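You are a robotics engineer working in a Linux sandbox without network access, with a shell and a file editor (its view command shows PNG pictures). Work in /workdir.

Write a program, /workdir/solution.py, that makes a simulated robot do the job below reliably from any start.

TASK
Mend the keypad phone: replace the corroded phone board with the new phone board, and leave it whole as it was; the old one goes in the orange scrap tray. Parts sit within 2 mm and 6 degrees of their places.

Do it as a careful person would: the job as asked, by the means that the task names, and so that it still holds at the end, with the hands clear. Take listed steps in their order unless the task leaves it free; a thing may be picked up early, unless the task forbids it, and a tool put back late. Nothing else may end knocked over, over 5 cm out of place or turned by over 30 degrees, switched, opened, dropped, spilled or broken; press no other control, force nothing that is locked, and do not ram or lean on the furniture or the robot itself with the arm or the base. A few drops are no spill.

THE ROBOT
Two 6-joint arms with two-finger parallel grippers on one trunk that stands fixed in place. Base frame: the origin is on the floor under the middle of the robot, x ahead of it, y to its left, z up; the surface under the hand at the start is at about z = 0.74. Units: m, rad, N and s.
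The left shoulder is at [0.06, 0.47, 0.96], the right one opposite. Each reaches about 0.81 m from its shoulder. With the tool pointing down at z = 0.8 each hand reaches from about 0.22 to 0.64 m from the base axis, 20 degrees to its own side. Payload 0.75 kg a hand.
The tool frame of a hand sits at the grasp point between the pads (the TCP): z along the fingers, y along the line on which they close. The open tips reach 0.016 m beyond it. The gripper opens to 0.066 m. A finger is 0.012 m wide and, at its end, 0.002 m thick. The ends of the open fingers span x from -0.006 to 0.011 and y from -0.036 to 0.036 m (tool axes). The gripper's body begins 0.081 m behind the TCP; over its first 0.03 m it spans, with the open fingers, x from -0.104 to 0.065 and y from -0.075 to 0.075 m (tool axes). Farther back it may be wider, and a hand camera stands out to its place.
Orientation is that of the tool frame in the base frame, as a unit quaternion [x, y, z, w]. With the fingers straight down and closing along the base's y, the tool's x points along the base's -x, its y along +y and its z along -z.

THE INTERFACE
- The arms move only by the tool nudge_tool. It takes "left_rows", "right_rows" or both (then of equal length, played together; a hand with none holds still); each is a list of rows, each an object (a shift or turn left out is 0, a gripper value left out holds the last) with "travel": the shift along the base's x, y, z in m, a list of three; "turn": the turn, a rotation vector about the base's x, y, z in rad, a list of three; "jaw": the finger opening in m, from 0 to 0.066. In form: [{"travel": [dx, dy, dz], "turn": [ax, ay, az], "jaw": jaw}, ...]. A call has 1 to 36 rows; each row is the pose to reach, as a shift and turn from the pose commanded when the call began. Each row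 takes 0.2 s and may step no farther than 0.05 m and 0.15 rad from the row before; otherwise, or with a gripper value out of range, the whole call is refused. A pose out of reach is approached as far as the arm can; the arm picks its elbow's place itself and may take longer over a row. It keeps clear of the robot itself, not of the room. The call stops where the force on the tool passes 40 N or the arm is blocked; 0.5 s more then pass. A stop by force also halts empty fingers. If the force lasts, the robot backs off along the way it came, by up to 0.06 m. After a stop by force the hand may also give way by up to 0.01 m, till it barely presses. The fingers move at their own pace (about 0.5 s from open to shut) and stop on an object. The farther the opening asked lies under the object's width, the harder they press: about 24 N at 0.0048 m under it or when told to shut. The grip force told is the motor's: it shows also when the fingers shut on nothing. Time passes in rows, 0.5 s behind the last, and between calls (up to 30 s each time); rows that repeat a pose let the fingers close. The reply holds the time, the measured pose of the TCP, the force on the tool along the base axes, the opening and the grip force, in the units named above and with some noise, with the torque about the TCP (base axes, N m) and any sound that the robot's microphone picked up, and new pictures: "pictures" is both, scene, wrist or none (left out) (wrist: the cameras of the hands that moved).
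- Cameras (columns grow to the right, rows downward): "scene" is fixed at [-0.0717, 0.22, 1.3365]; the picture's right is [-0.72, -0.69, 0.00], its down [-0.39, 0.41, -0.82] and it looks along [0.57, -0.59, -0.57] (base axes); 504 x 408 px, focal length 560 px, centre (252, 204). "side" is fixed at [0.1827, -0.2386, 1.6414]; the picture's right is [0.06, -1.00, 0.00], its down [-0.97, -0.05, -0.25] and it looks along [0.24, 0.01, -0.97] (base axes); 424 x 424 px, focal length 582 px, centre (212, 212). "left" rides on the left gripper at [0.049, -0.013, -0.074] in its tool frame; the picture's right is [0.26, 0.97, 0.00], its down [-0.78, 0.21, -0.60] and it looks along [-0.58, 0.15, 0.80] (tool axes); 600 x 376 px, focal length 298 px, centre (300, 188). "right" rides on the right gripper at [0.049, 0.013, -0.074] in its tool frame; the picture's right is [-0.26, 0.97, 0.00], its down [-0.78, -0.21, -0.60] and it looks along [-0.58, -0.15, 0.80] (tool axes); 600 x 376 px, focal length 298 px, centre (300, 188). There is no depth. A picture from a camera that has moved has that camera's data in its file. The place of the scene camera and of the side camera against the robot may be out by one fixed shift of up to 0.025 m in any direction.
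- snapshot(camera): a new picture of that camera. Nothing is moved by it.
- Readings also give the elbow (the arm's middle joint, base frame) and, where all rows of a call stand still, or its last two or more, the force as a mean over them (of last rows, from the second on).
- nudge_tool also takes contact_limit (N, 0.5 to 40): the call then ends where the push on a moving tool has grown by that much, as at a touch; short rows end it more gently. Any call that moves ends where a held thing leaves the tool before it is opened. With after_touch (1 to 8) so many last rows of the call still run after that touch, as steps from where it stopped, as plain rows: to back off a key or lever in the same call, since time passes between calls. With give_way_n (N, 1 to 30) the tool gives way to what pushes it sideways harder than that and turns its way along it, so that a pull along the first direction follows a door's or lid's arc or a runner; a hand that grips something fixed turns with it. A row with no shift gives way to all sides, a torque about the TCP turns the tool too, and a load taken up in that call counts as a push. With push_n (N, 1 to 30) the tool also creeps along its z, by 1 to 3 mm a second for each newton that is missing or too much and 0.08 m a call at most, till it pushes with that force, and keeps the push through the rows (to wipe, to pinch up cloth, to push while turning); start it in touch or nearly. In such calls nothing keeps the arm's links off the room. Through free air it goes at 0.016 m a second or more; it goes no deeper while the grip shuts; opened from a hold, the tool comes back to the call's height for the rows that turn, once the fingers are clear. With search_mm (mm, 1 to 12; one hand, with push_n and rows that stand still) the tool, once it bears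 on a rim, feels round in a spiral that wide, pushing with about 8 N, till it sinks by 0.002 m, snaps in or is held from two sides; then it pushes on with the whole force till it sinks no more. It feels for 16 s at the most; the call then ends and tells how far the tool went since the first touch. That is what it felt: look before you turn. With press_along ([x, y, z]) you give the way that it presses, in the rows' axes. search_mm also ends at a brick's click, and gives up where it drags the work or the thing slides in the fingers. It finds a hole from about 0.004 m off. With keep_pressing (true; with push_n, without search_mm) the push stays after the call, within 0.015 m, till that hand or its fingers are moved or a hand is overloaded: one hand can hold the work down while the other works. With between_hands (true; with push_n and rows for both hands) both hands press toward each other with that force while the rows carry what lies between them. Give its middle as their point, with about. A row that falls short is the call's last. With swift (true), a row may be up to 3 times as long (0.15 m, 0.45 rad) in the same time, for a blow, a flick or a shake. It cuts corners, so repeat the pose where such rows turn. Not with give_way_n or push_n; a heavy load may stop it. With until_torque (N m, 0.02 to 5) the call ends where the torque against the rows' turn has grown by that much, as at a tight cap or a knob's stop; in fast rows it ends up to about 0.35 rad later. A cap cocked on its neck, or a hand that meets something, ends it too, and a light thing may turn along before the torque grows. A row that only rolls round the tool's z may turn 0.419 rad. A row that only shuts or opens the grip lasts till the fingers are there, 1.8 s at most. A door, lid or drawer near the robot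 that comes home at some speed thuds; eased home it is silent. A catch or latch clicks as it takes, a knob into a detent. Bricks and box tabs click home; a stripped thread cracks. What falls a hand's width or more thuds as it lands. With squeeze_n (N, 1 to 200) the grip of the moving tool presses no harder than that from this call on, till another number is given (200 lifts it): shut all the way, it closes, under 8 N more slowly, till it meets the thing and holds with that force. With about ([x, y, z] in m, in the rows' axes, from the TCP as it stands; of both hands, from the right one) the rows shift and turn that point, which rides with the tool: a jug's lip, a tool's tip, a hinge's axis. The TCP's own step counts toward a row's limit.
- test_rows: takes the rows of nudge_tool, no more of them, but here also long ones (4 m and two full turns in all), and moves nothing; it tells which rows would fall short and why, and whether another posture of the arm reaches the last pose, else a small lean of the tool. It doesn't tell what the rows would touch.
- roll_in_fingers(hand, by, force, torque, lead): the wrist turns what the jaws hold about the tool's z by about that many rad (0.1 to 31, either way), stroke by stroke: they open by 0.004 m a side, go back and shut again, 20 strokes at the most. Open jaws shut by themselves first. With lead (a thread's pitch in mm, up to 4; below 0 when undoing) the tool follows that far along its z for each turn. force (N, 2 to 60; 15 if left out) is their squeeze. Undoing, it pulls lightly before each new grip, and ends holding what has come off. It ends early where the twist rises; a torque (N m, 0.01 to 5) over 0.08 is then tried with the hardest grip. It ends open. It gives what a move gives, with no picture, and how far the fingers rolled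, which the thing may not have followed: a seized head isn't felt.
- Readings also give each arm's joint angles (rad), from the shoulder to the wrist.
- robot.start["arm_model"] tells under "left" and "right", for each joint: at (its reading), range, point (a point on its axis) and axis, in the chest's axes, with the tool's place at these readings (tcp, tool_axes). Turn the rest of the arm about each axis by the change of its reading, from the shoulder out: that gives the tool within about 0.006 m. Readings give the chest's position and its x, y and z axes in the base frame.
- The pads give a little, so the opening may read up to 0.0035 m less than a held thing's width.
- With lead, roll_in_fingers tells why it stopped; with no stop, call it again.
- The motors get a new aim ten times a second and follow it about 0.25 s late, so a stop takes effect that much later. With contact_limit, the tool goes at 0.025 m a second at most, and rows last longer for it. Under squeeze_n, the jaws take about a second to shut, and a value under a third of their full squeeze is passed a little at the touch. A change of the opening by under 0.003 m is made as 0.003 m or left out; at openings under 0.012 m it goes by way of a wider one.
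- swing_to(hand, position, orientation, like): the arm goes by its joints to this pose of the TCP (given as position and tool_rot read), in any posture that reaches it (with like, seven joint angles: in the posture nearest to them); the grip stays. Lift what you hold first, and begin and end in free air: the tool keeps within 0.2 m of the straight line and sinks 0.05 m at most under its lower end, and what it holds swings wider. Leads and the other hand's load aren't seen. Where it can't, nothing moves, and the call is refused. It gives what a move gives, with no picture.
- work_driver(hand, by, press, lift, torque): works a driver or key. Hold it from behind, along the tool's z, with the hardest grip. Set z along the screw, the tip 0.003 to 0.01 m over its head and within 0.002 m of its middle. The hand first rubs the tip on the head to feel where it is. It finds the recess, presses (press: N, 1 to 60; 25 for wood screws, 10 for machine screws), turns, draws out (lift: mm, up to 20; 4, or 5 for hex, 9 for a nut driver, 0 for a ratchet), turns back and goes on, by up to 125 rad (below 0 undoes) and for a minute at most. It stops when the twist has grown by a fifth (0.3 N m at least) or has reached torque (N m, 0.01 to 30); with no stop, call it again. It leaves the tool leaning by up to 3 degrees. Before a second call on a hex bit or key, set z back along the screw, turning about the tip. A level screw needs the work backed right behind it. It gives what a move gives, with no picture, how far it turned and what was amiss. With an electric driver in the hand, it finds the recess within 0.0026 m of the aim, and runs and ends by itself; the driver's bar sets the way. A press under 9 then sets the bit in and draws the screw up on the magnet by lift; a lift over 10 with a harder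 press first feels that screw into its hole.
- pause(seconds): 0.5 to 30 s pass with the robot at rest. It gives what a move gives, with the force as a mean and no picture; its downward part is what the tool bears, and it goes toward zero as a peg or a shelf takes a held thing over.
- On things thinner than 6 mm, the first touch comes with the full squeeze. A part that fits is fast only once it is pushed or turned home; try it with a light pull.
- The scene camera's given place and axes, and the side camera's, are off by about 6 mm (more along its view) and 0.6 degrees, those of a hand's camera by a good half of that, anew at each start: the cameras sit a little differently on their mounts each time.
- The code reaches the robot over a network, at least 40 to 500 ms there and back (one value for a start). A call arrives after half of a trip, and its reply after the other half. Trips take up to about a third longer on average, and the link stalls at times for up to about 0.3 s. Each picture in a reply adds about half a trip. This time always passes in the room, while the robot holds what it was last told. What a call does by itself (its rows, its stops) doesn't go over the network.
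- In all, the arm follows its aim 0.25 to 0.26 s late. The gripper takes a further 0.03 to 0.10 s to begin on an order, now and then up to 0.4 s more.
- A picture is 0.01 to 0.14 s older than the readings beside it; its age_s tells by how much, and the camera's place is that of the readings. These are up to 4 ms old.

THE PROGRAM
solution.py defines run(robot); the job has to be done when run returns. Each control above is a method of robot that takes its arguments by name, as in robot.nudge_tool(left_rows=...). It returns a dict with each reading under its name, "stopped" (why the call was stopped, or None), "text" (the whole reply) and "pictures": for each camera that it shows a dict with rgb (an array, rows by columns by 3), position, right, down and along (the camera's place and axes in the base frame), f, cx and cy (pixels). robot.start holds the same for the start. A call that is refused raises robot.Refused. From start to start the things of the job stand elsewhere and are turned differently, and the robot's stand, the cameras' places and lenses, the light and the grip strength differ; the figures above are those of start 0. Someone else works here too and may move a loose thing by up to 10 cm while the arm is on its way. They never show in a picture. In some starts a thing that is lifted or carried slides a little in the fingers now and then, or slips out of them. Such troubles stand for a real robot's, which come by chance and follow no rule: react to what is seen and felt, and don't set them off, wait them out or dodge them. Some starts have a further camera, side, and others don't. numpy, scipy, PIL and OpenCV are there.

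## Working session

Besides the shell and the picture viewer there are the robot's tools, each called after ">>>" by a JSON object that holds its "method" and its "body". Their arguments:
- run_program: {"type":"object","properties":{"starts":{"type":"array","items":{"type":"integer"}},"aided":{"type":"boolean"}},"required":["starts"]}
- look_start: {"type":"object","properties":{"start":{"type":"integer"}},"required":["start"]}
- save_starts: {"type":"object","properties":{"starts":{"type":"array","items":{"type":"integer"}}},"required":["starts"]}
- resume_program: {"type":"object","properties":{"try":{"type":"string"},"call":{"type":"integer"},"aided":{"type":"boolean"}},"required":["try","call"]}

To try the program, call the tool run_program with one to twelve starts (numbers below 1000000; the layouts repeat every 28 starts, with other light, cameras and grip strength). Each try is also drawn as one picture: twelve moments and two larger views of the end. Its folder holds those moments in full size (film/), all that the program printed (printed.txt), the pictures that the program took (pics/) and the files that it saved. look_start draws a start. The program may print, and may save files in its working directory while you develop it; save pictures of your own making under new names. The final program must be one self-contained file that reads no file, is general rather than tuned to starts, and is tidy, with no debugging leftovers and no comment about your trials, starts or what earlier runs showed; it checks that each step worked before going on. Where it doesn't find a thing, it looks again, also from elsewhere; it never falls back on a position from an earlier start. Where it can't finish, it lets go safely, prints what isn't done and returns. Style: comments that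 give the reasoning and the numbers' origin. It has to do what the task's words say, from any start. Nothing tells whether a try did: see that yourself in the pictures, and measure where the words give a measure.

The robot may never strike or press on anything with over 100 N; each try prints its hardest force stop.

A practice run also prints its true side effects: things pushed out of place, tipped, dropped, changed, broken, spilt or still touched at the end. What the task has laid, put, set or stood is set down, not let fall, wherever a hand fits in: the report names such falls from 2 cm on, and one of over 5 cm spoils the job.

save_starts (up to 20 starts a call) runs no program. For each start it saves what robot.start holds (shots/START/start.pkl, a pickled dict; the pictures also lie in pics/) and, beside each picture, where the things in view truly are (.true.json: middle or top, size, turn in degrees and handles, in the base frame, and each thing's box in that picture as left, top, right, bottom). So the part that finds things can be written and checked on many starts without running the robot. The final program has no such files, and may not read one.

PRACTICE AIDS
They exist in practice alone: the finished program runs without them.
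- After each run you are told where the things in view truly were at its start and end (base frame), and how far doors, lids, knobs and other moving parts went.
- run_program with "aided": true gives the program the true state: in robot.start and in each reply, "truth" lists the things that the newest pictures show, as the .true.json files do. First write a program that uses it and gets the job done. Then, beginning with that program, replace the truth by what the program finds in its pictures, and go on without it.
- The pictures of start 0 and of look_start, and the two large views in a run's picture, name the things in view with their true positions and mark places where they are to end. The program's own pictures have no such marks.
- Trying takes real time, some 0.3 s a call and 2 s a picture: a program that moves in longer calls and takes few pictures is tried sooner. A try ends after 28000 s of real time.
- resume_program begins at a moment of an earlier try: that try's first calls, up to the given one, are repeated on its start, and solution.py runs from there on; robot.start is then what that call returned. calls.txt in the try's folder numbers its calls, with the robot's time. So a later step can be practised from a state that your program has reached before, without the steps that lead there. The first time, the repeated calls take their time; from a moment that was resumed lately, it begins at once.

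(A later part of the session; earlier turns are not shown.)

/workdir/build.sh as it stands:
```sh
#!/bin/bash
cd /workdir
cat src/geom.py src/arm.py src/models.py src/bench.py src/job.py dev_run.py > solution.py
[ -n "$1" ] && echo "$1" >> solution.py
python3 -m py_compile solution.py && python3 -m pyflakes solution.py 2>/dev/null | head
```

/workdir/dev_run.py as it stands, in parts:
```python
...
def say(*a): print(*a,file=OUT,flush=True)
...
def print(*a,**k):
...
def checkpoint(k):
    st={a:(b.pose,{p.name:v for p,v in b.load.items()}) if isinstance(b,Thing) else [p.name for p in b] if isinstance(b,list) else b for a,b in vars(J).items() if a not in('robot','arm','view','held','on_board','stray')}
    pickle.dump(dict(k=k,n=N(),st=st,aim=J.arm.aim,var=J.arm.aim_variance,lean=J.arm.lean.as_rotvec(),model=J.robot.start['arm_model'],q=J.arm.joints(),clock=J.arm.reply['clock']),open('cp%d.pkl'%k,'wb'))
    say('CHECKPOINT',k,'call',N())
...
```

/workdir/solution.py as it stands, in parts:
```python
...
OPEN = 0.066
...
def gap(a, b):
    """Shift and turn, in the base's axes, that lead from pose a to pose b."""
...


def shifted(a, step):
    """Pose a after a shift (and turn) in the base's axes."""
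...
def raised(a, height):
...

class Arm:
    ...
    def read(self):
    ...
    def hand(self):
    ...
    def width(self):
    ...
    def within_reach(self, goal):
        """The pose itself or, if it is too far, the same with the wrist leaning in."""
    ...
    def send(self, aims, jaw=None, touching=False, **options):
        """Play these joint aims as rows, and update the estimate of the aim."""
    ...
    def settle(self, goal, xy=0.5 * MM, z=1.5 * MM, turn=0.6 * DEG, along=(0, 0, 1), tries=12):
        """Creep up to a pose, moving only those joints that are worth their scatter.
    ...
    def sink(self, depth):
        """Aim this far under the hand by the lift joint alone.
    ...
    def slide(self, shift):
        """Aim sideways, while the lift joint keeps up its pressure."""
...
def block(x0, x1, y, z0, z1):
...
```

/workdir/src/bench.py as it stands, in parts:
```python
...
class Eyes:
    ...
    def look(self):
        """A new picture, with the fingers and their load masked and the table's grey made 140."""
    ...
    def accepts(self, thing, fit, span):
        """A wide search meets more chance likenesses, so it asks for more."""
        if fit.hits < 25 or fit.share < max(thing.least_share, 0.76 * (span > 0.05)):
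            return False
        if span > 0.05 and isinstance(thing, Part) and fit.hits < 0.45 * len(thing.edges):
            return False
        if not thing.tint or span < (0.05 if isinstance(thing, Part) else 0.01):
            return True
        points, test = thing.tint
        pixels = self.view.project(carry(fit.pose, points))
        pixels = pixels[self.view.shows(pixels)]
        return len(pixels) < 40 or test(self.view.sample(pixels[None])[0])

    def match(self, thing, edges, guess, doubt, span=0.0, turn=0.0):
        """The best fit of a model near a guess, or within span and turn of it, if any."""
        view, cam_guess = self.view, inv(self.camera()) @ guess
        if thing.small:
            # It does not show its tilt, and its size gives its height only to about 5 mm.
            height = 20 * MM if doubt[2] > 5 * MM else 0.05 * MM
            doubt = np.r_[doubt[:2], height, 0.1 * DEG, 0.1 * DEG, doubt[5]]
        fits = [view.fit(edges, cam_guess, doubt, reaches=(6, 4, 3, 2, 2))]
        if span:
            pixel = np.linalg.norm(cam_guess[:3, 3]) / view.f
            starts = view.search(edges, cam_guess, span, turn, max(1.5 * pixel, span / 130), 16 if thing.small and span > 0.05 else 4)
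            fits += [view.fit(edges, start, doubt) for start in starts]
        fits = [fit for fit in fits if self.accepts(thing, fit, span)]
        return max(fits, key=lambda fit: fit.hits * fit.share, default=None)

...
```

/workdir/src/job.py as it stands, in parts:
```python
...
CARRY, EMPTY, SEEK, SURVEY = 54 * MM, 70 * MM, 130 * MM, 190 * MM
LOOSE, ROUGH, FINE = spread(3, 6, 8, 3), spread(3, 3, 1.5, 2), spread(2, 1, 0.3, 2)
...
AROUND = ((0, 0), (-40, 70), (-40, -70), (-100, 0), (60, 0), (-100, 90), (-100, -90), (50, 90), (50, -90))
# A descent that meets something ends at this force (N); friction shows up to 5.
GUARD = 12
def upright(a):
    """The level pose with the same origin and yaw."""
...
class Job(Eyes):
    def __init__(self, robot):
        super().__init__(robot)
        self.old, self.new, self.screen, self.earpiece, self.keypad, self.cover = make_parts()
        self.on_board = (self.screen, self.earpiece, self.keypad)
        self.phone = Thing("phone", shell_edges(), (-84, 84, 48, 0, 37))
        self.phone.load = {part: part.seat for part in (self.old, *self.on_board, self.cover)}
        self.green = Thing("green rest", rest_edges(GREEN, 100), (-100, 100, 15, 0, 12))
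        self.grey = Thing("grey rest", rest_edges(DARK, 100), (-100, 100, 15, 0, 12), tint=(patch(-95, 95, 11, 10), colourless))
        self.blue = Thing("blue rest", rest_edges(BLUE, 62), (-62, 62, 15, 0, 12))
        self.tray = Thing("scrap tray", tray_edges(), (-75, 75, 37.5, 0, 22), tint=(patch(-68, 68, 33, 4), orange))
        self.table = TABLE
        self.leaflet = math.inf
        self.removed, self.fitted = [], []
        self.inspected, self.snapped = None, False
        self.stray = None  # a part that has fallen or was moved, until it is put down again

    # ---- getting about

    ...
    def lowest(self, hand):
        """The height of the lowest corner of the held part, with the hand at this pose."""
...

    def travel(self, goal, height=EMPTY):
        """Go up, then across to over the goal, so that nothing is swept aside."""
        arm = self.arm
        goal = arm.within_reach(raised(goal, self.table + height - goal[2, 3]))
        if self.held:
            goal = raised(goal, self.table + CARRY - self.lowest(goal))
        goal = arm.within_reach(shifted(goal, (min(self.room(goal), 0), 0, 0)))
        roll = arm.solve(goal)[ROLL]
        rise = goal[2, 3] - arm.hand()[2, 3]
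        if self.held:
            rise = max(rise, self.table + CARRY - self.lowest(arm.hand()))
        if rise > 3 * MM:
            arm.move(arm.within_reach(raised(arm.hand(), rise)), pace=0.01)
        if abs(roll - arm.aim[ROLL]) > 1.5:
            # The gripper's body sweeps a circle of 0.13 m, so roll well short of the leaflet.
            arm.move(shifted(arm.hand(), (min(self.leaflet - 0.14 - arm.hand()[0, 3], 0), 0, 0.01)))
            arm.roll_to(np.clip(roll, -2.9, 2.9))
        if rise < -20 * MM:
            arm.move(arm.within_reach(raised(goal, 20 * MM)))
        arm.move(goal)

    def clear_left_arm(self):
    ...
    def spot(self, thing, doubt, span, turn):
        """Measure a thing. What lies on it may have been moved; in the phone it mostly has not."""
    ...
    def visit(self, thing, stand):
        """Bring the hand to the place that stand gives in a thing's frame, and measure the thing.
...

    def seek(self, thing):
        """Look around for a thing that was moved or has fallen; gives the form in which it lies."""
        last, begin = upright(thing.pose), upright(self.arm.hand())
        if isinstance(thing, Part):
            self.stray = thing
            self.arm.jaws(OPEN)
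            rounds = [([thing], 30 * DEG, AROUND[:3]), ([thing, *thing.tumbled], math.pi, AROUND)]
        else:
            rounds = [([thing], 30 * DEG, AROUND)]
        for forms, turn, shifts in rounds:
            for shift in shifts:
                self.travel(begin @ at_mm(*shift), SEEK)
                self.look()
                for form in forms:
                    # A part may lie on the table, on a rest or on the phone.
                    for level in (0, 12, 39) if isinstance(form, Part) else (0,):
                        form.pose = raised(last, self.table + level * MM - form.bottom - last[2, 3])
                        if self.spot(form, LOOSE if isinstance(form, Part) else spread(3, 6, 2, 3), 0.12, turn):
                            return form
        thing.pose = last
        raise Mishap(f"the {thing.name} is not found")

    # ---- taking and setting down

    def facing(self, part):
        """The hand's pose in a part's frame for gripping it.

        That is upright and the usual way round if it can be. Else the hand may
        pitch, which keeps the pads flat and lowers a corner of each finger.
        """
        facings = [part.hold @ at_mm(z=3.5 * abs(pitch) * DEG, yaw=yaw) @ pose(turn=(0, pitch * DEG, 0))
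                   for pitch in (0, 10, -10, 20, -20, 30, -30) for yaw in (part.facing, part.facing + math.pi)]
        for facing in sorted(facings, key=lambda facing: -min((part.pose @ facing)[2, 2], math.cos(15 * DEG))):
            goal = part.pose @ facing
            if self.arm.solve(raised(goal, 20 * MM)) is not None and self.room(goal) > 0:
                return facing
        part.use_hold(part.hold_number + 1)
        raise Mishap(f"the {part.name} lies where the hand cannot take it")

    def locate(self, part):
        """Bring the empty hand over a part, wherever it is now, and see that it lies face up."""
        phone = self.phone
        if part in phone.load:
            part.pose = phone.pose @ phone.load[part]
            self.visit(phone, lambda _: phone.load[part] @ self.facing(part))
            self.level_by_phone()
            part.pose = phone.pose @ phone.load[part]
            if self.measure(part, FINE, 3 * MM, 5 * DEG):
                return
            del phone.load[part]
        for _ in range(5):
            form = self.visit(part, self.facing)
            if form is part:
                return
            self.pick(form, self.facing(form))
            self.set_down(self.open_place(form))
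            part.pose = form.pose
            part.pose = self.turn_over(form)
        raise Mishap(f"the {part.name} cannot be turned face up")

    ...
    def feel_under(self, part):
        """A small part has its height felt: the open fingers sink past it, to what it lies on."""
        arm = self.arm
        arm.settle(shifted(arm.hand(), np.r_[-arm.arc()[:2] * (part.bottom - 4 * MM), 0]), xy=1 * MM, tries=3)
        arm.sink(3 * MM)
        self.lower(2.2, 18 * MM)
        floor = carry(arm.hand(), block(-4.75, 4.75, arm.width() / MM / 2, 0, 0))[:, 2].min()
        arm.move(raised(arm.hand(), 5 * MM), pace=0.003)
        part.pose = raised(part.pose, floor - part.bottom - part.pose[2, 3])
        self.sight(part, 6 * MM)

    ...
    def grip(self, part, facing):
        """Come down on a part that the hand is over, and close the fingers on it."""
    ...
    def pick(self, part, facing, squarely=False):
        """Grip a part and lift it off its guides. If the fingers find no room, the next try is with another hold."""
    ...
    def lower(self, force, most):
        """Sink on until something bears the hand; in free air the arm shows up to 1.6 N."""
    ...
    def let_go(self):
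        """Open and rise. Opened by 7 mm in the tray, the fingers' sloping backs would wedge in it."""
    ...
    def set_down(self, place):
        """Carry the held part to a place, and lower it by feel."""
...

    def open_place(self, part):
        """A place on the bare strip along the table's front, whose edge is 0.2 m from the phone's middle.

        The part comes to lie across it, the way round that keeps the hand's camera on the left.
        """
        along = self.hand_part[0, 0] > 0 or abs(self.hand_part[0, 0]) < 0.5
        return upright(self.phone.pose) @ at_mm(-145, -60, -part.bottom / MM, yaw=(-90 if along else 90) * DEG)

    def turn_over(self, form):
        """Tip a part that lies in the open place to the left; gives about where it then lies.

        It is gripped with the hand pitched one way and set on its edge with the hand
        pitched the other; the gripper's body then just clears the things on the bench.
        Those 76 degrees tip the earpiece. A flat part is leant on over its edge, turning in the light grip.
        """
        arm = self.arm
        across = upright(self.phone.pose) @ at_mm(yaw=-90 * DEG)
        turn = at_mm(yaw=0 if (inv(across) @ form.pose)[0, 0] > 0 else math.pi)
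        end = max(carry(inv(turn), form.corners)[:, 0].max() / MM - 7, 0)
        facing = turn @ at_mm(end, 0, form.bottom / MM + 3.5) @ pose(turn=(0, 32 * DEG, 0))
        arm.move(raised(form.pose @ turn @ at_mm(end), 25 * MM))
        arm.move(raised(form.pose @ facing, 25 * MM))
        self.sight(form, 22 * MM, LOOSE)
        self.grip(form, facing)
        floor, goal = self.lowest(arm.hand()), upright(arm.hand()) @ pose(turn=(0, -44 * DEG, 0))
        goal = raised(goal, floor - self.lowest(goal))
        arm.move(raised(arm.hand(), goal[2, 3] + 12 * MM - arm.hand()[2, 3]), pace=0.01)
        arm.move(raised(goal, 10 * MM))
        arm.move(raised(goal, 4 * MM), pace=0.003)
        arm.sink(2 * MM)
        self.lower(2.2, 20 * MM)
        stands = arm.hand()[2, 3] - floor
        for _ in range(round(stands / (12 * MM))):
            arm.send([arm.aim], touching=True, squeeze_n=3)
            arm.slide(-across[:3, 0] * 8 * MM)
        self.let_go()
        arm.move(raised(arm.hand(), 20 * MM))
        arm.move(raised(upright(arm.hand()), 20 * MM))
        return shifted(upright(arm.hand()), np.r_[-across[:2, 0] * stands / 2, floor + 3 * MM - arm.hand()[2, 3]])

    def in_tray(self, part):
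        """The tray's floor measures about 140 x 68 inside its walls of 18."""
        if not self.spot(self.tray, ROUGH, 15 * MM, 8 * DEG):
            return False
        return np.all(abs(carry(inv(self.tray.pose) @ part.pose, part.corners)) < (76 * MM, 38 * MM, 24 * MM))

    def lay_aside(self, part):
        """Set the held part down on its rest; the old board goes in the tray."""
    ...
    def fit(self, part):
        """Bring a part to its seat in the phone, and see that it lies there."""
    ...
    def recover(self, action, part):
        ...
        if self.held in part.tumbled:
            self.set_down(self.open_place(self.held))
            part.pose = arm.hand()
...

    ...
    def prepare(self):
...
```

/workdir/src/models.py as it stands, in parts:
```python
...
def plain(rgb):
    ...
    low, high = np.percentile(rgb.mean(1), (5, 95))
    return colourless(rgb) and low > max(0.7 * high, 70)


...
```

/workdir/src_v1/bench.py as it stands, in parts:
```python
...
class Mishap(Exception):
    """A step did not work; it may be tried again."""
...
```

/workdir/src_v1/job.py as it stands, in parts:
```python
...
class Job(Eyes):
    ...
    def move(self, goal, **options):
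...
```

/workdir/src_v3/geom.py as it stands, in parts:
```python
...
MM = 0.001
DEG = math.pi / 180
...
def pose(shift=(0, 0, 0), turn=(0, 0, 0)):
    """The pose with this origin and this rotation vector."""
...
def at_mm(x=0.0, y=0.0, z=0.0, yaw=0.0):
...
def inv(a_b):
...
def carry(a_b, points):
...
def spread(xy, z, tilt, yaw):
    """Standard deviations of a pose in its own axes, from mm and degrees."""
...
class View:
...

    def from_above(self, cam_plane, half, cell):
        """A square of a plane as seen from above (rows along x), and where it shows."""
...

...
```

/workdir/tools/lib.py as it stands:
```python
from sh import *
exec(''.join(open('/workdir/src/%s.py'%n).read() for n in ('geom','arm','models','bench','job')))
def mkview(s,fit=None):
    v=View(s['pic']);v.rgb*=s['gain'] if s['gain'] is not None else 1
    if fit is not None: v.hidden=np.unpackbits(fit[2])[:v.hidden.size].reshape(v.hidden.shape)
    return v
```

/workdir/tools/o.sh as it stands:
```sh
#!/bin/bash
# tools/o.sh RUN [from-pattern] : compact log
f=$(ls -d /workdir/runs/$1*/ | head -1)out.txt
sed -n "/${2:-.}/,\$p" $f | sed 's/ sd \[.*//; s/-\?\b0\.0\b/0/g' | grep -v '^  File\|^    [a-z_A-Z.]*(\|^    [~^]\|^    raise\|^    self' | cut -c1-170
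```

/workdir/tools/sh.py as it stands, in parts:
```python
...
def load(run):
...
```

```bash
cd /workdir && python3 - <<'E'
p='src/bench.py';s=open(p).read()
s=s.replace(", 16 if thing.small and span > 0.05 else 4)",", 4 + 4 * thing.small)")
s=s.replace("span < (0.05 if isinstance(thing, Part) else 0.01)","span < (0.025 if isinstance(thing, Part) else 0.01)")
open(p,'w').write(s)

p='src/geom.py';s=open(p).read()
s=s.replace('''    def from_above(self, cam_plane, half, cell):''','''    def changes_since(self, earlier, count=3):
        """Lines of sight to where the picture differs most from one taken at about the same place."""
        now, then = (cv2.GaussianBlur(view.rgb, (0, 0), 0.7) for view in (self, earlier))
        shown = 1 - cv2.dilate(self.hidden, np.ones((9, 9)), borderValue=1)
        warp = np.eye(3, dtype=np.float32)
        for blur in (15, 3):
            warp = cv2.findTransformECC(now.mean(2), then.mean(2), warp, cv2.MOTION_HOMOGRAPHY,
                                        (cv2.TERM_CRITERIA_COUNT, 25, 0), shown, blur)[1]
        then = cv2.warpPerspective(then, warp, shown.shape[::-1], flags=cv2.INTER_LINEAR | cv2.WARP_INVERSE_MAP,
                                   borderMode=cv2.BORDER_REPLICATE)
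        # Only what no shift of a pixel explains counts.
        near = np.ones((3, 3))
        excess = np.maximum(now - cv2.dilate(then, near), cv2.erode(then, near) - now).max(2)
        change = cv2.GaussianBlur((excess - 3).clip(0, 25) * shown, (0, 0), 5)
        sights = []
        for _ in range(count):
            peak = cv2.minMaxLoc(change)[3]
            sights.append(np.r_[(np.add(peak, 0.5) - self.centre) / self.f, 1])
            cv2.circle(change, peak, 18, 0, -1)
        return sights

    def from_above(self, cam_plane, half, cell):''')
open(p,'w').write(s)

p='src/job.py';s=open(p).read()
a=s.index("    def seek(self, thing):");b=s.index("    # ---- taking and setting down")
s=s[:a]+'''    def seek(self, thing):
        """Look around for a thing that was moved or has fallen; gives the form in which it lies."""
        last, begin = upright(thing.pose), upright(self.arm.hand())
        rounds = [([thing], 30 * DEG, AROUND)]
        if isinstance(thing, Part):
            self.stray = thing
            rounds = [([thing], 30 * DEG, AROUND[:3]), ([thing, *thing.tumbled * (not thing.small)], math.pi, AROUND)]
        if thing.small and (form := self.seek_by_change(thing)):
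            return form
        for forms, turn, shifts in rounds:
            for shift in shifts:
                self.travel(begin @ at_mm(*shift), SEEK, jaw=None if self.held else OPEN)
                self.look()
                for form in forms:
                    for level in LEVELS if isinstance(form, Part) else (0,):
                        form.pose = raised(last, self.table + level - form.bottom - last[2, 3])
                        if self.spot(form, LOOSE if isinstance(form, Part) else spread(3, 6, 2, 3), 0.12, turn):
                            return form
        thing.pose = last
        raise Mishap(f"the {thing.name} is not found")

    def overlook(self):
        """Take a picture of the bench around the phone, each time from the same place."""
        arm = self.arm
        self.travel(upright(self.phone.pose) @ at_mm(40, -20, yaw=math.pi), SURVEY, jaw=OPEN)
        if self.overview:
            arm.settle(shifted(arm.hand(), gap(arm.read(), self.overview[0])), xy=1.5 * MM, tries=5)
        self.look()
        return arm.read(), self.view

    def seek_by_change(self, part):
        """Tumbled, the earpiece looks like a dozen other small blocks; but it is where the bench has changed."""
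        view, camera = self.overlook()[1], self.camera()
        for sight in view.changes_since(self.overview[1]):
            sight = camera[:3, :3] @ sight
            places = [pose(camera[:3, 3] + sight * (self.table + level + 3 * MM - camera[2, 3]) / sight[2])
                      for level in LEVELS]
            self.travel(places[1] @ at_mm(10, yaw=math.pi), EMPTY + 10 * MM)
            self.look()
            for forms in ([part], part.tumbled):
                fits = [(fit.share, form, fit.pose) for form in forms for place in places
                        if (fit := self.match(form, form.edges, place, LOOSE, 25 * MM, math.pi / 2))]
                if fits:
                    _, form, seen = max(fits, key=lambda entry: entry[0])
                    form.pose = self.camera() @ seen
                    return form
        return None

'''+s[b:]
s=s.replace("    def travel(self, goal, height=EMPTY):","    def travel(self, goal, height=EMPTY, jaw=None):")
s=s.replace("""            arm.move(arm.within_reach(raised(goal, 20 * MM)))
        arm.move(goal)
""","""            arm.move(arm.within_reach(raised(goal, 20 * MM)))
        arm.move(goal, jaw=jaw)
""")
s=s.replace("# A descent that meets","# A fallen part may lie on the table, on a rest or the holder's plate, or on the board in the phone.\nLEVELS = (0, 12 * MM, 39 * MM)\n# A descent that meets")
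s=s.replace("""        self.stray = None  # a part that has fallen or was moved, until it is put down again
""","""        self.stray = None  # a part that has fallen or was moved, until it is put down again
        self.overview = None  # the hand's reading and its picture from before the earpiece was last taken
""")
s=s.replace("""        phone = self.phone
        if part in phone.load:
            part.pose = phone.pose @ phone.load[part]
            self.visit(phone""","""        phone = self.phone
        if part.small and part is not self.stray:
            self.overview = self.overlook()
        if part in phone.load:
            part.pose = phone.pose @ phone.load[part]
            self.visit(phone""")
s=s.replace("""            self.pick(form, self.facing(form))
            self.set_down(self.open_place(form))
            part.pose = form.pose
            part.pose = self.turn_over(form)
""","""            x, y = carry(inv(phone.pose), form.pose[:3, 3])[:2] / MM
            if not (-170 < x < -135 and -80 < y < -20 and abs(form.pose[:3, 0] @ phone.pose[:3, 0]) < 0.2):
                self.pick(form, self.facing(form))
                self.set_down(self.open_place(form))
            part.pose = form.pose
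            part.pose = self.turn_over(form)
""")
s=s.replace("at_mm(-145, -60, -part.bottom / MM","at_mm(-152, -65, -part.bottom / MM")
s=s.replace("""        arm.move(raised(form.pose @ turn @ at_mm(end), 25 * MM))
        arm.move(raised(form.pose @ facing, 25 * MM))
""","""        self.travel(form.pose @ turn @ at_mm(end), 45 * MM)
        arm.move(raised(form.pose @ facing, 35 * MM))
""")
s=s.replace("""        arm.move(raised(arm.hand(), 5 * MM), pace=0.003)
        part.pose = raised(part.pose, floor - part.bottom - part.pose[2, 3])
""","""        if self.stray:
            floor -= 1.5 * MM  # a finger may have met a rim, so the grip goes as low as it can
        arm.move(raised(arm.hand(), 5 * MM), pace=0.003)
        part.pose = raised(part.pose, floor - part.bottom - part.pose[2, 3])
""")
open(p,'w').write(s)
p='src/models.py';s=open(p).read()
s=s.replace("max(0.7 * high, 70)","max(0.65 * high, 60)")
open(p,'w').write(s)
p='dev_run.py';s=open(p).read()
s=s.replace("'on_board','stray')","'on_board','stray','overview')")
open(p,'w').write(s)
E
cat > dev_x.py <<'E'
def w_work(s):
    s.prepare()
    for part in (s.screen,):
        try:
            say('STEP',99,part.name)
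            s.locate(part);s.pick(part,s.facing(part));s.look()
            s.set_down(s.open_place(part))
            s.stray=part;P=s.turn_over(part)
            s.travel(upright(P),jaw=OPEN);s.look()
            s.travel(upright(P),SEEK);s.look()
            part.pose=P
            s.locate(part);s.pick(part,s.facing(part));s.look();s.lay_aside(part)
            part=s.keypad;say('STEP',99,part.name)
            s.locate(part);s.pick(part,s.facing(part));s.look()
            s.set_down(s.open_place(part))
            s.stray=part;P=s.turn_over(part)
            s.travel(upright(P),jaw=OPEN);s.look()
            s.travel(upright(P),SEEK);s.look()
            s.travel(upright(P)@at_mm(yaw=math.pi/2));s.look()
            s.arm.move(raised(upright(P)@at_mm(yaw=math.pi/2),15*MM));s.look()
        except Mishap as e: print(e);return

Job.work=w_work
E
./build.sh; cat dev_x.py >> solution.py
```

```text
(no output)
```

>>> {"method": "resume_program", "body": {"try": "024_start13", "call": 119}}

```text
start 13: the program ran to its end; ended at 237 s after 41 calls; force stops 0; side effects: none; picture: runs/030_start13/film.png
truly, at the start (base frame, m): new phone board middle [0.395, -0.15, 0.755], turned -87.0 degrees; small phone screen middle [0.467, -0.245, 0.782], turned -90.0 degrees; black keypad middle [0.418, -0.245, 0.783], turned -90.0 degrees; red front cover middle [0.445, -0.245, 0.78], turned -90.0 degrees; scrap top [0.445, -0.05, 0.744], turned -90.0 degrees; orange scrap tray middle [0.445, -0.05, 0.751], turned -90.0 degrees; woofer middle [0.315, 0.105, 0.756], turned -90.0 degrees; woofer middle [0.405, 0.105, 0.756], turned -90.0 degrees; blue board rest middle [0.394, -0.15, 0.746], turned -87.0 degrees; tweeter middle [0.49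, 0.105, 0.752], turned -90.0 degrees; grey front panel middle [0.405, 0.197, 0.748], turned -90.0 degrees; phone holder middle [0.445, -0.245, 0.762], turned -90.0 degrees; grey parts rest middle [0.43, -0.35, 0.746], turned -90.0 degrees; green parts rest middle [0.43, -0.425, 0.746], turned -90.0 degrees; brown speaker cabinet middle [0.405, 0.3, 0.771], turned -90.0 degrees; phone leaflet middle [0.626, -0.292, 0.887], turned -90.0 degrees
truly, at the end (base frame, m): new phone board middle [0.395, -0.15, 0.755], turned -87.0 degrees; small phone screen middle [0.296, -0.315, 0.742], turned -1.0 degrees; earpiece middle [0.336, -0.289, 0.742], turned -91.0 degrees; black keypad middle [0.383, -0.35, 0.756], turned -91.0 degrees; red front cover middle [0.415, -0.426, 0.758], turned -90.0 degrees; corroded phone board middle [0.445, -0.246, 0.779], turned -90.0 degrees; scrap top [0.445, -0.05, 0.744], turned -90.0 degrees; grey parts rest middle [0.43, -0.35, 0.746], turned -90.0 degrees; green parts rest middle [0.43, -0.425, 0.746], turned -90.0 degrees; phone holder middle [0.445, -0.245, 0.762], turned -90.0 degrees; blue board rest middle [0.394, -0.15, 0.746], turned -87.0 degrees; woofer middle [0.315, 0.105, 0.756], turned -90.0 degrees; brown speaker cabinet middle [0.405, 0.3, 0.771], turned -90.0 degrees; grey front panel middle [0.405, 0.197, 0.748], turned -90.0 degrees; woofer middle [0.405, 0.105, 0.756], turned -90.0 degrees; phone leaflet middle [0.626, -0.292, 0.887], turned -90.0 degrees
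the hand bears on something
Not done: the new board is not in the phone; the earpiece is not in the phone; the keypad 
calls 160 pics 6 50s
```

```bash
cd /workdir && tools/o.sh 030 "set_down" | tail -22; python3 tools/ov.py 030 2 1.0 4 5
```

```text
    move c136 travel<set_down [-60.2 0 10.0|0 0 0] err [1.2 -0.2 -0.2|-0.3 -0.2 0] b -0.5 w 37.2
    move c139 travel<set_down [-107.3 -70.1 -9.4|0.8 0.8 -11.6] err [-0.3 0.8 -1.4|-0.4 0.1 0.2] b -0.6 w 37.2
    move c140 set_down [4.5 2.3 -43.3|0.4 -0.1 -0.2] err [-1.8 -0.8 -0.8|-0.5 0.3 0.2] b -0.4 w 37.2
    settle 1 calls [0.1 0.5 4.2|-0.5 0.3 0.2] -> [0.1 0.6 0.2|-0.5 0.3 0.2] b -0.3
    sink c142 3.0 [-1.5 -1.0 -2.7|-0.2 0.5 0] b 0.1
    deepen c143 [-0.5 -0.5 -1.5|-0.2 0.2 0] b 0.3
    deepen c144 [0 0.1 -0.3|-0.1 -0.1 0] b 3.5
    jaws c146 [-0.1 0.4 0|0.1 0.1 0] w 47.3 g 0.1 b -0.3
    move c147 let_go<set_down [0 0 11.8|0 0 0] err [-0.5 0.3 -0.6|0.2 0.1 0.2] b -1.6 w 47.3
    move c148 travel<turn_over [0 0 32.1|0 0 0] err [0.7 0.4 0.8|-0.2 0.2 -0.2] b -1.7 w 47.3
    move c149 travel<turn_over [0.3 -16.1 -0.8|-1.1 -0.5 -0.1] err [2.2 0.9 0|0.1 -0.2 0.3] b -0.3 w 47.3
    move c150 turn_over [-2.1 -0.9 -6.3|31.9 1.2 -0.7] err [1.6 0.8 1.4|1.6 -1.3 -2.4] b 1.0 w 47.3
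  #4 c151 measure<sight<turn_over screen 214 1.00  d [-10.7 11.7 -7.1|0.1 -0.2 -0.8] hand [-2.7 -12.7 45.5|-51.4 2.8 171.3]
    move c152 grip<turn_over [-13.1 -17.1 -34.9|-1.4 1.4 1.6] err [-1.2 0.5 0.4|0.4 -0.1 0.2] b 1.0 w 47.3
  #5 c153 measure<sight<grip screen 167 0.87  d [0.3 1.8 0|0.2 -0.9 0.3] hand [-18.8 -0.5 11.0|-0.2 -31.5 0]
    settle 1 calls [0.5 -0.7 2.4|-0.5 -0.2 -0.1] -> [-0.2 0.4 0.4|-0.1 -0.1 -0.3] b 0.7
    move c155 grip<turn_over [0 3.0 -5.8|0.1 0.1 0.3] err [-2.0 0.1 -0.5|0 -0.2 0.3] b 1.4 w 47.3
PRINT c157 the hand bears on something
    move c159 travel<withdraw [0 0 132.7|0 0 0] err [-0.7 0.6 -0.6|-0.2 0 0.2] b -1.4 w 47.3
    move c160 travel<withdraw [0.7 -0.6 0.6|0.2 0 -0.2] err [-0.2 -0.3 -0.2|0.1 0.2 -0.4] b -1.3 w 47.3
PRINT c160 Not done: the new board is not in the phone; the earpiece is not in the phone; the keypad 
PRINT c160 calls 160 pics 6 50s
```

```bash
cd /workdir && python3 - <<'E'
import pickle,numpy as np
L=pickle.load(open('runs/030_start13/log.pkl','rb'))
for i,(n,k,r) in enumerate(L):
    if 152<=i+120<=158: print(i+120,n,np.round(np.array(r['right_position'])*1e3,1),r.get('right_mean force'),np.round(r['right_joint angles'],2))
E
python3 tools/ov.py 030 2 1.1 4 5
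```

```text
152 nudge_tool [ 283.4 -347.3  757.9] [0.34, 0.32, 0.84] [0.12 0.33 0.   2.57 1.26 0.53 0.43]Traceback (most recent call last):
  File "<stdin>", line 4, in <module>
KeyError: 'right_position'
```

```bash
cd /workdir && python3 - <<'E'
import pickle,numpy as np
L=pickle.load(open('runs/030_start13/log.pkl','rb'))
for i,(n,k,r) in enumerate(L):
    if 152<=i+120<=158 and 'right_position' in r: print(i+120,n,np.round(np.array(r['right_position'])*1e3,1),r.get('right_mean force'),np.round(r['right_joint angles'],2))
E
python3 tools/ov.py 030 2 1.1 4 5
```

```text
152 nudge_tool [ 283.4 -347.3  757.9] [0.34, 0.32, 0.84] [0.12 0.33 0.   2.57 1.26 0.53 0.43]
154 nudge_tool [ 282.7 -346.3  755.8] None [0.12 0.35 0.   2.57 1.29 0.53 0.4 ]
155 nudge_tool [ 280.8 -343.3  749.5] [-1.15, -1.51, 3.08] [0.13 0.37 0.   2.57 1.34 0.52 0.35]
156 nudge_tool [ 281.3 -343.2  749.6] None [0.13 0.37 0.   2.57 1.34 0.52 0.34]
157 nudge_tool [ 281.3 -343.2  749.5] None [0.13 0.37 0.   2.57 1.35 0.52 0.34]
158 nudge_tool [ 281.1 -343.3  749.5] None [0.13 0.37 0.   2.57 1.35 0.52 0.35]
```

View /workdir/view/a.png

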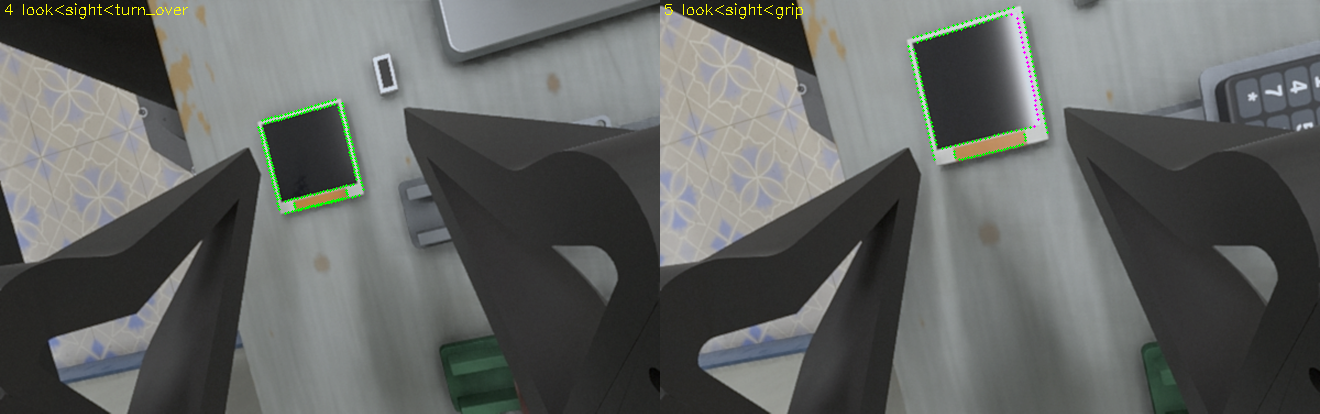

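```bash
cd /workdir && python3 - <<'E'
p='src/job.py';s=open(p).read()
s=s.replace("form.bottom / MM + 3.5) @ pose(turn=(0, 32 * DEG, 0))","form.bottom / MM + 5.2) @ pose(turn=(0, 32 * DEG, 0))")
s=s.replace("at_mm(z=3.5 * abs(pitch) * DEG, yaw=yaw)","at_mm(z=6 * abs(pitch) * DEG, yaw=yaw)")
s=s.replace("floor = carry(arm.hand(), block(-4.75, 4.75, arm.width() / MM / 2, 0, 0))","floor = carry(arm.hand(), block(-6, 6, arm.width() / MM / 2, 0, 0))")
open(p,'w').write(s)
E
./build.sh; cat dev_x.py >> solution.py
```

```text
(no output)
```

>>> {"method": "resume_program", "body": {"try": "024_start13", "call": 119}}

```text
start 13: the program ran to its end; ended at 357 s after 113 calls; force stops 0; side effects: none; picture: runs/031_start13/film.png
truly, at the start (base frame, m): new phone board middle [0.395, -0.15, 0.755], turned -87.0 degrees; small phone screen middle [0.467, -0.245, 0.782], turned -90.0 degrees; black keypad middle [0.418, -0.245, 0.783], turned -90.0 degrees; red front cover middle [0.445, -0.245, 0.78], turned -90.0 degrees; scrap top [0.445, -0.05, 0.744], turned -90.0 degrees; orange scrap tray middle [0.445, -0.05, 0.751], turned -90.0 degrees; woofer middle [0.315, 0.105, 0.756], turned -90.0 degrees; woofer middle [0.405, 0.105, 0.756], turned -90.0 degrees; blue board rest middle [0.394, -0.15, 0.746], turned -87.0 degrees; tweeter middle [0.49, 0.105, 0.752], turned -90.0 degrees; grey front panel middle [0.405, 0.197, 0.748], turned -90.0 degrees; phone holder middle [0.445, -0.245, 0.762], turned -90.0 degrees; grey parts rest middle [0.43, -0.35, 0.746], turned -90.0 degrees; green parts rest middle [0.43, -0.425, 0.746], turned -90.0 degrees; brown speaker cabinet middle [0.405, 0.3, 0.771], turned -90.0 degrees; phone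 leaflet middle [0.626, -0.292, 0.887], turned -90.0 degrees
truly, at the end (base frame, m): new phone board middle [0.395, -0.15, 0.755], turned -87.0 degrees; small phone screen middle [0.275, -0.327, 0.761], turned -6.0 degrees; earpiece middle [0.336, -0.289, 0.742], turned -91.0 degrees; black keypad middle [0.383, -0.35, 0.756], turned -91.0 degrees; red front cover middle [0.415, -0.426, 0.758], turned -90.0 degrees; corroded phone board middle [0.445, -0.245, 0.779], turned -90.0 degrees; scrap top [0.445, -0.05, 0.744], turned -90.0 degrees; woofer middle [0.315, 0.105, 0.756], turned -90.0 degrees; blue board rest middle [0.394, -0.15, 0.746], turned -87.0 degrees; brown speaker cabinet middle [0.405, 0.3, 0.771], turned -90.0 degrees; grey parts rest middle [0.43, -0.35, 0.746], turned -90.0 degrees; phone holder middle [0.445, -0.245, 0.762], turned -90.0 degrees; grey front panel middle [0.405, 0.197, 0.748], turned -90.0 degrees; woofer middle [0.405, 0.105, 0.756], turned -90.0 degrees; green parts rest middle [0.43, -0.425, 0.746], turned -90.0 degrees; tweeter middle [0.49, 0.105, 0.752], turned -90.0 degrees
the screen is not found
Not done: the new board is not in the phone; the earpiece is not in the phone; the keypad 
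calls 232 pics 29 110s
```

```bash
cd /workdir && tools/o.sh 031 "turn_over" | head -24; python3 tools/ov.py 031 2 1.1 6 7 8 9
```

```text
    move c151 travel<turn_over [0 0 32.7|0 0 0] err [0.6 0.4 -0.1|-0.2 0 -0.2] b -2.0 w 47.3
    move c152 travel<turn_over [0.5 -16.2 0.1|-1.0 -0.5 -0.2] err [1.7 1.8 0|0.1 -0.2 0.3] b -0.2 w 47.3
    move c153 turn_over [-1.6 -1.8 -4.8|31.9 0.8 -0.8] err [1.7 0.1 1.8|1.6 -1.5 -2.5] b 1.2 w 47.3
  #4 c154 measure<sight<turn_over screen 214 1.00  d [-10.6 12.3 -6.8|-0.1 -0.2 -0.8] hand [-3.4 -13.4 47.2|-51.5 2.8 171.2]
    move c155 grip<turn_over [-14.0 -16.1 -34.9|-1.5 1.4 1.7] err [-0.3 1.5 0.1|0.6 0 0.4] b 1.3 w 47.3
  #5 c156 measure<sight<grip screen 167 0.87  d [0.5 1.3 -0.1|0.3 -0.7 0.4] hand [-18.0 -0.8 12.4|49.4 -0.6 -173.0]
    settle 2 calls [0.9 0.1 2.2|-0.1 -0.4 0] -> [-0.1 0.6 0.9|0 -0.2 -0.2] b 0
    move c159 grip<turn_over [0 2.7 -6.2|0 0.2 0.2] err [-1.3 0 -0.4|-0.1 0.2 0] b 0 w 47.3
    settle 6 calls [-1.3 -0.8 0.9|-0.1 0.2 0] -> [0.5 0 0.2|-0.4 -0.1 -0.6] b 0
  #6 c167 measure<sight<close_on screen 166 0.87  d [0.1 0.3 0.1|0 0 0] hand [-14.2 -0.7 3.8|-48.9 0.5 172.7]
    jaws c168 [-0.9 -0.1 0|-0.1 0.4 0] w 37.2 g 13.2 b 0.1
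    move c169 turn_over [0 0 41.9|0 0 0] err [-0.9 0.6 -0.9|0 0.5 0.1] b -1.4 w 37.2
    move c170 turn_over [0.9 -0.6 -1.1|-75.8 -1.2 0.4] err [-1.3 -3.8 0.9|-3.4 5.1 1.5] b -0.1 w 37.2
    move c171 turn_over [1.3 3.8 -6.9|3.4 -5.1 -1.5] err [1.1 0.9 -0.9|-0.3 0.4 0.4] b 3.7 w 37.2
    sink c172 2.0 [0 0 -0.1|0 0 0] b 4.9
    slide c174 [-0.18  8.  ] [0 5.4 -0.4|-0.6 0.1 -0.6] b 3.0
    slide c176 [-0.18  8.  ] [-2.0 7.1 -0.3|-0.1 0.2 -0.3] b 0.1
    slide c178 [-0.18  8.  ] [-2.1 6.2 -0.4|-0.2 0.1 -0.6] b 0.7
    jaws c180 [0.1 0.1 -0.1|0.1 0.1 0] w 46.8 g 0.2 b -0.3
    move c181 let_go<turn_over [0 0 11.8|0 0 0] err [-1.1 -0.4 -1.5|-0.5 0.1 -0.4] b -1.3 w 46.8
    move c182 turn_over [0 0 20.0|0 0 0] err [0.2 1.0 -0.9|0.2 -0.2 -0.2] b -0.3 w 46.8
    move c183 turn_over [0 0 20.0|45.1 -2.5 0.3] err [2.3 3.2 0.8|1.9 -0.7 -3.4] b -0.1 w 46.8
    move c184 travel [-0.4 19.4 -10.5|-1.9 0.7 0] err [0.3 0.1 0.7|-0.1 -0.1 0] b -0.4 w 65.8
    move c186 travel [0 0 59.3|0 0 0] err [0.8 1.3 1.0|0.1 -0.3 -0.1] b -1.2 w 65.8
```

View /workdir/view/a.png

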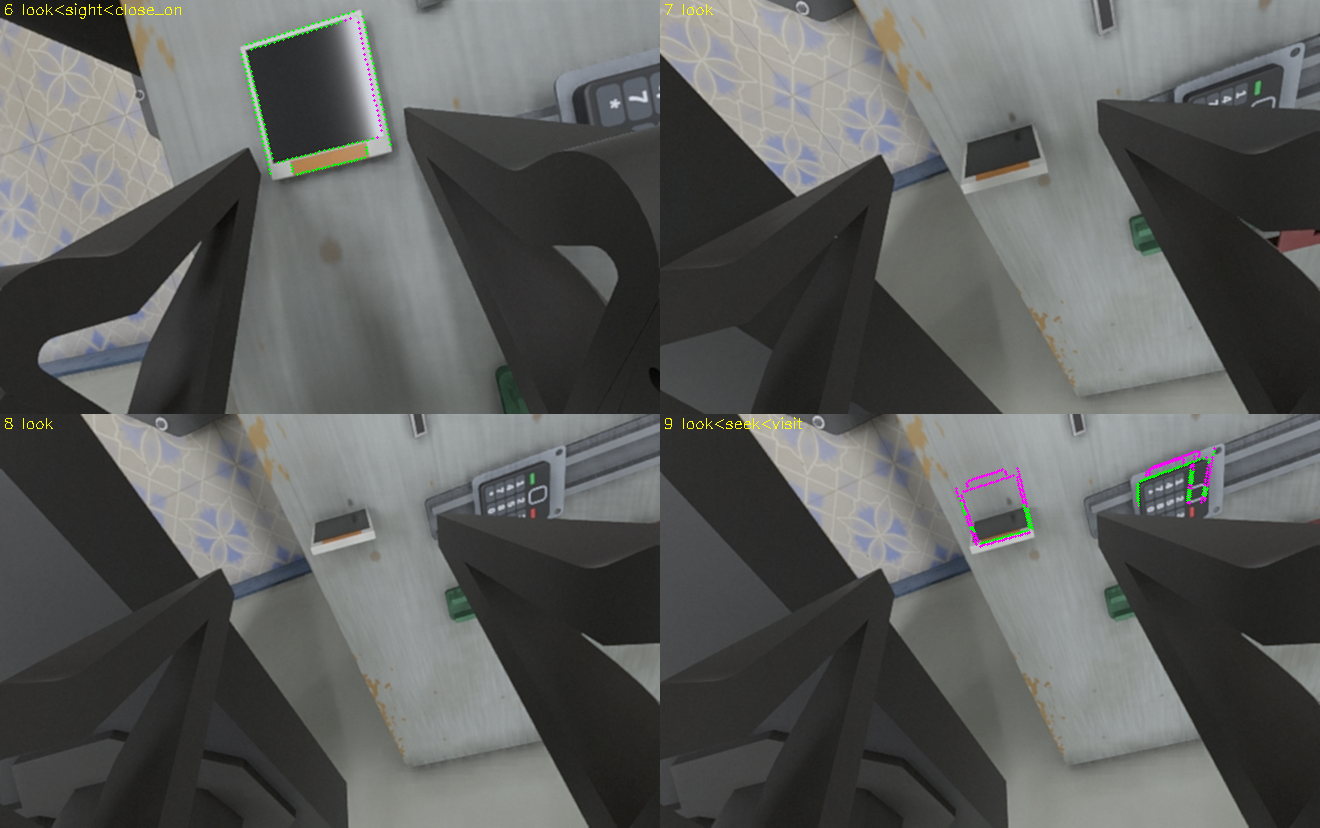

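```bash
cd /workdir && python3 - <<'E'
p='src/job.py';s=open(p).read()
a=s.index("    def turn_over(self, form):");b=s.index("    def in_tray(self, part):")
s=s[:a]+'''    def turn_over(self, form):
        """Tip a part that lies in the open place to the left; gives about where it then lies.

        It is gripped with the hand pitched one way and set on its edge with the hand
        pitched the other; the gripper's body then just clears the things on the bench.
        Those 76 degrees tip the earpiece. A flat part is led on over its edge, turning in a light grip.
        """
        arm, place = self.arm, self.open_place(form)
        turn = at_mm(yaw=0 if (inv(place) @ form.pose)[0, 0] > 0 else math.pi)
        end = max(carry(inv(turn), form.corners)[:, 0].max() / MM - 7, 0)
        facing = turn @ at_mm(end, 0, form.bottom / MM + 5.2) @ pose(turn=(0, 32 * DEG, 0))
        self.travel(form.pose @ turn @ at_mm(end), 45 * MM)
        arm.move(raised(form.pose @ facing, 35 * MM))
        # This pitch rolls the forearm, which changes the readings' errors by up to 20 mm.
        self.sight(form, 24 * MM, LOOSE)
        self.grip(form, facing)
        goal = place @ at_mm(end) @ pose(turn=(0, -44 * DEG, 0))
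        goal = raised(goal, self.table - self.lowest(goal))
        stands = goal[2, 3] - self.table
        arm.move(raised(arm.hand(), stands + 15 * MM), pace=0.01)
        for height in (20 * MM, 8 * MM):
            arm.move(raised(goal, height), pace=0.005)
        arm.sink(2 * MM)
        self.lower(2.2, 25 * MM)
        for _ in range(int(stands / (7 * MM)) * (not form.small)):
            arm.send([arm.aim], touching=True, squeeze_n=3)
            arm.slide(-place[:3, 0] * 8 * MM)
            self.lower(2.2, 15 * MM)
        self.let_go()
        arm.move(raised(arm.hand(), 20 * MM))
        arm.move(raised(upright(arm.hand()), 20 * MM))
        return place @ at_mm(-end)

'''+s[b:]
a=s.index("    def open_place(self, part):");b=s.index("    def turn_over(self, form):")
s=s[:a]+'''    def open_place(self, part):
        """A place on the bare strip along the table's front, whose edge is 0.2 m from the phone's middle."""
        return upright(self.phone.pose) @ at_mm(-150, -65, -part.bottom / MM, yaw=-90 * DEG)

    def lay_open(self, form):
        """Set the held part down there, the way round that keeps the hand's camera on the left."""
        self.set_down(self.open_place(form) @ at_mm(yaw=math.pi * (self.hand_part[0, 0] < -0.5)))

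'''+s[b:]
s=s.replace("                self.set_down(self.open_place(form))\n            part.pose = form.pose","                self.lay_open(form)\n            part.pose = form.pose")
s=s.replace("            self.set_down(self.open_place(self.held))","            self.lay_open(self.held)")
open(p,'w').write(s)
E
sed -i 's/s.set_down(s.open_place(part))/s.lay_open(part)/' dev_x.py; ./build.sh; cat dev_x.py >> solution.py
```

```text
(no output)
```

>>> {"method": "resume_program", "body": {"try": "024_start13", "call": 119}}

```text
start 13: the program ran to its end; ended at 441 s after 160 calls; force stops 0; side effects: none; picture: runs/032_start13/film.png
truly, at the start (base frame, m): new phone board middle [0.395, -0.15, 0.755], turned -87.0 degrees; small phone screen middle [0.467, -0.245, 0.782], turned -90.0 degrees; black keypad middle [0.418, -0.245, 0.783], turned -90.0 degrees; red front cover middle [0.445, -0.245, 0.78], turned -90.0 degrees; scrap top [0.445, -0.05, 0.744], turned -90.0 degrees; orange scrap tray middle [0.445, -0.05, 0.751], turned -90.0 degrees; woofer middle [0.315, 0.105, 0.756], turned -90.0 degrees; woofer middle [0.405, 0.105, 0.756], turned -90.0 degrees; blue board rest middle [0.394, -0.15, 0.746], turned -87.0 degrees; tweeter middle [0.49, 0.105, 0.752], turned -90.0 degrees; grey front panel middle [0.405, 0.197, 0.748], turned -90.0 degrees; phone holder middle [0.445, -0.245, 0.762], turned -90.0 degrees; grey parts rest middle [0.43, -0.35, 0.746], turned -90.0 degrees; green parts rest middle [0.43, -0.425, 0.746], turned -90.0 degrees; brown speaker cabinet middle [0.405, 0.3, 0.771], turned -90.0 degrees; phone leaflet middle [0.626, -0.292, 0.887], turned -90.0 degrees
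truly, at the end (base frame, m): new phone board middle [0.395, -0.15, 0.755], turned -87.0 degrees; small phone screen middle [0.281, -0.312, 0.761], turned -3.0 degrees; earpiece middle [0.336, -0.289, 0.742], turned -91.0 degrees; black keypad middle [0.383, -0.35, 0.756], turned -91.0 degrees; red front cover middle [0.415, -0.426, 0.758], turned -90.0 degrees; corroded phone board middle [0.445, -0.245, 0.779], turned -90.0 degrees; scrap top [0.445, -0.05, 0.744], turned -90.0 degrees; blue board rest middle [0.394, -0.15, 0.746], turned -87.0 degrees; phone holder middle [0.445, -0.245, 0.762], turned -90.0 degrees; grey parts rest middle [0.43, -0.35, 0.746], turned -90.0 degrees; woofer middle [0.315, 0.105, 0.756], turned -90.0 degrees; brown speaker cabinet middle [0.405, 0.3, 0.771], turned -90.0 degrees; green parts rest middle [0.43, -0.425, 0.746], turned -90.0 degrees; grey front panel middle [0.405, 0.197, 0.748], turned -90.0 degrees; woofer middle [0.405, 0.105, 0.756], turned -90.0 degrees; orange scrap tray middle [0.445, -0.05, 0.751], turned -90.0 degrees
the screen is not found
Not done: the new board is not in the phone; the earpiece is not in the phone; the keypad 
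calls 279 pics 39 179s
```

```bash
cd /workdir && tools/o.sh 032 "jaws c16\|jaws c17" | head -32 | cut -c1-130
```

```text
    jaws c173 [0.9 0.4 0.3|0.1 -0.3 0.1] w 37.2 g 13.6 b 0.2
    move c174 turn_over [0 0 50.5|0 0 0] err [-0.3 0.4 -0.6|0.1 0.2 0.2] b -1.6 w 37.2
    move c175 turn_over [11.2 9.8 6.7|-76.2 -2.4 0.7] err [0 -3.8 0.7|-3.7 4.9 1.7] b -0.3 w 37.2
    move c176 turn_over [0 3.8 -12.7|3.7 -4.9 -1.7] err [1.9 2.6 -2.5|0.2 -0.2 -0.4] b -0.4 w 37.2
    sink c177 2.0 [-0.8 -0.6 -1.6|-0.2 0.2 0] b 0.2
    deepen c178 [-0.3 -0.4 -1.1|-0.1 0.1 0] b 0.4
    deepen c179 [-0.3 -0.5 -0.8|-0.1 0.1 0] b 1.0
    deepen c180 [-1.0 -1.2 -2.5|-0.4 0.4 -0.1] b 0.6
    deepen c181 [-0.6 -0.5 -0.9|-0.1 0.1 0] b 0.6
    deepen c182 [-0.4 -0.9 -1.6|-0.4 0.2 0.1] b 1.4
    deepen c183 [-0.5 -2.7 -0.7|-0.9 0.2 0] b 4.3
    slide c185 [-0.18  8.  ] [-2.2 5.4 0.1|-0.4 0.2 -0.7] b -0.1
    deepen c186 [0 0.1 0|0 0 0] b 2.0
    deepen c187 [0 -1.0 -1.4|-0.2 0.2 0.2] b 4.2
    slide c189 [-0.18  8.  ] [-1.9 3.1 -0.1|-0.7 0.3 -0.2] b 2.6
    slide c191 [-0.18  8.  ] [-1.3 4.1 -0.2|-0.7 0.3 -0.2] b 2.4
    slide c193 [-0.18  8.  ] [-2.4 5.4 0.2|-0.5 0.3 -0.3] b 0.2
    deepen c194 [0 0.2 -0.1|-0.4 0.1 0] b 2.9
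    slide c196 [-0.18  8.  ] [-2.8 6.2 -0.1|-0.3 0.2 -0.1] b -0.4
    deepen c197 [-0.3 -0.5 -0.4|-0.2 0.1 0.1] b 2.7
    jaws c199 [-0.1 0 -0.1|-0.1 -0.1 0] w 47.6 g 0 b 0.3
    move c200 let_go<turn_over [0 0 11.8|0 0 0] err [-0.5 -0.4 -2.0|-0.2 0 -0.1] b -0.6 w 47.6
    move c201 turn_over [0 0 20.0|0 0 0] err [0.2 -0.2 -0.7|-0.1 0 -0.2] b -0.4 w 47.6
    move c202 turn_over [0 0 20.0|50.3 -1.7 1.8] err [1.8 2.4 2.4|1.8 -0.9 -3.8] b -0.1 w 47.6
    move c203 travel [11.4 7.3 -11.4|-1.8 0.9 2.6] err [0.1 0.4 -0.1|0.7 0.1 0] b -0.8 w 65.8
    move c205 travel [0 0 60.1|0 0 0] err [0.2 0.8 0.7|0 0.2 0] b -1.3 w 65.8
    move c206 travel [-0.2 -1.2 -0.7|-0.7 -0.3 0] err [1.1 0.4 1.0|-0.1 -0.3 0] b 0.2 w 65.8
    move c208 travel<seek<visit [0 0 -1.0|0.1 0.3 0] err [0.1 -0.5 0.5|0.3 0.2 -0.2] b -0.1 w 65.8
  #9 c209 measure<spot<seek screen 60 0.31 BAD d [119.8 51.8 1.7|5.8 9.3 5.6] hand [-142.7 -25.9 109.7|-6.0 -9.0 -5.8]
  #9 c209 measure<spot<seek screen 68 0.41 BAD d [113.4 49.7 1.4|0.8 3.5 0.7] hand [-120.6 -45.6 109.1|-1.0 -3.2 -0.9]
  #9 c209 measure<spot<seek screen 45 0.27 BAD d [29.4 -22.4 0.2|2.9 5.3 -2.6] hand [-38.4 26.4 85.4|7.8 -4.8 -177.3]
    move c210 travel<seek<visit [69.0 42.1 -0.5|-0.3 -0.2 0.2] err [0.7 -0.1 0.2|0.2 -0.3 -0.2] b -0.4 w 65.8
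```

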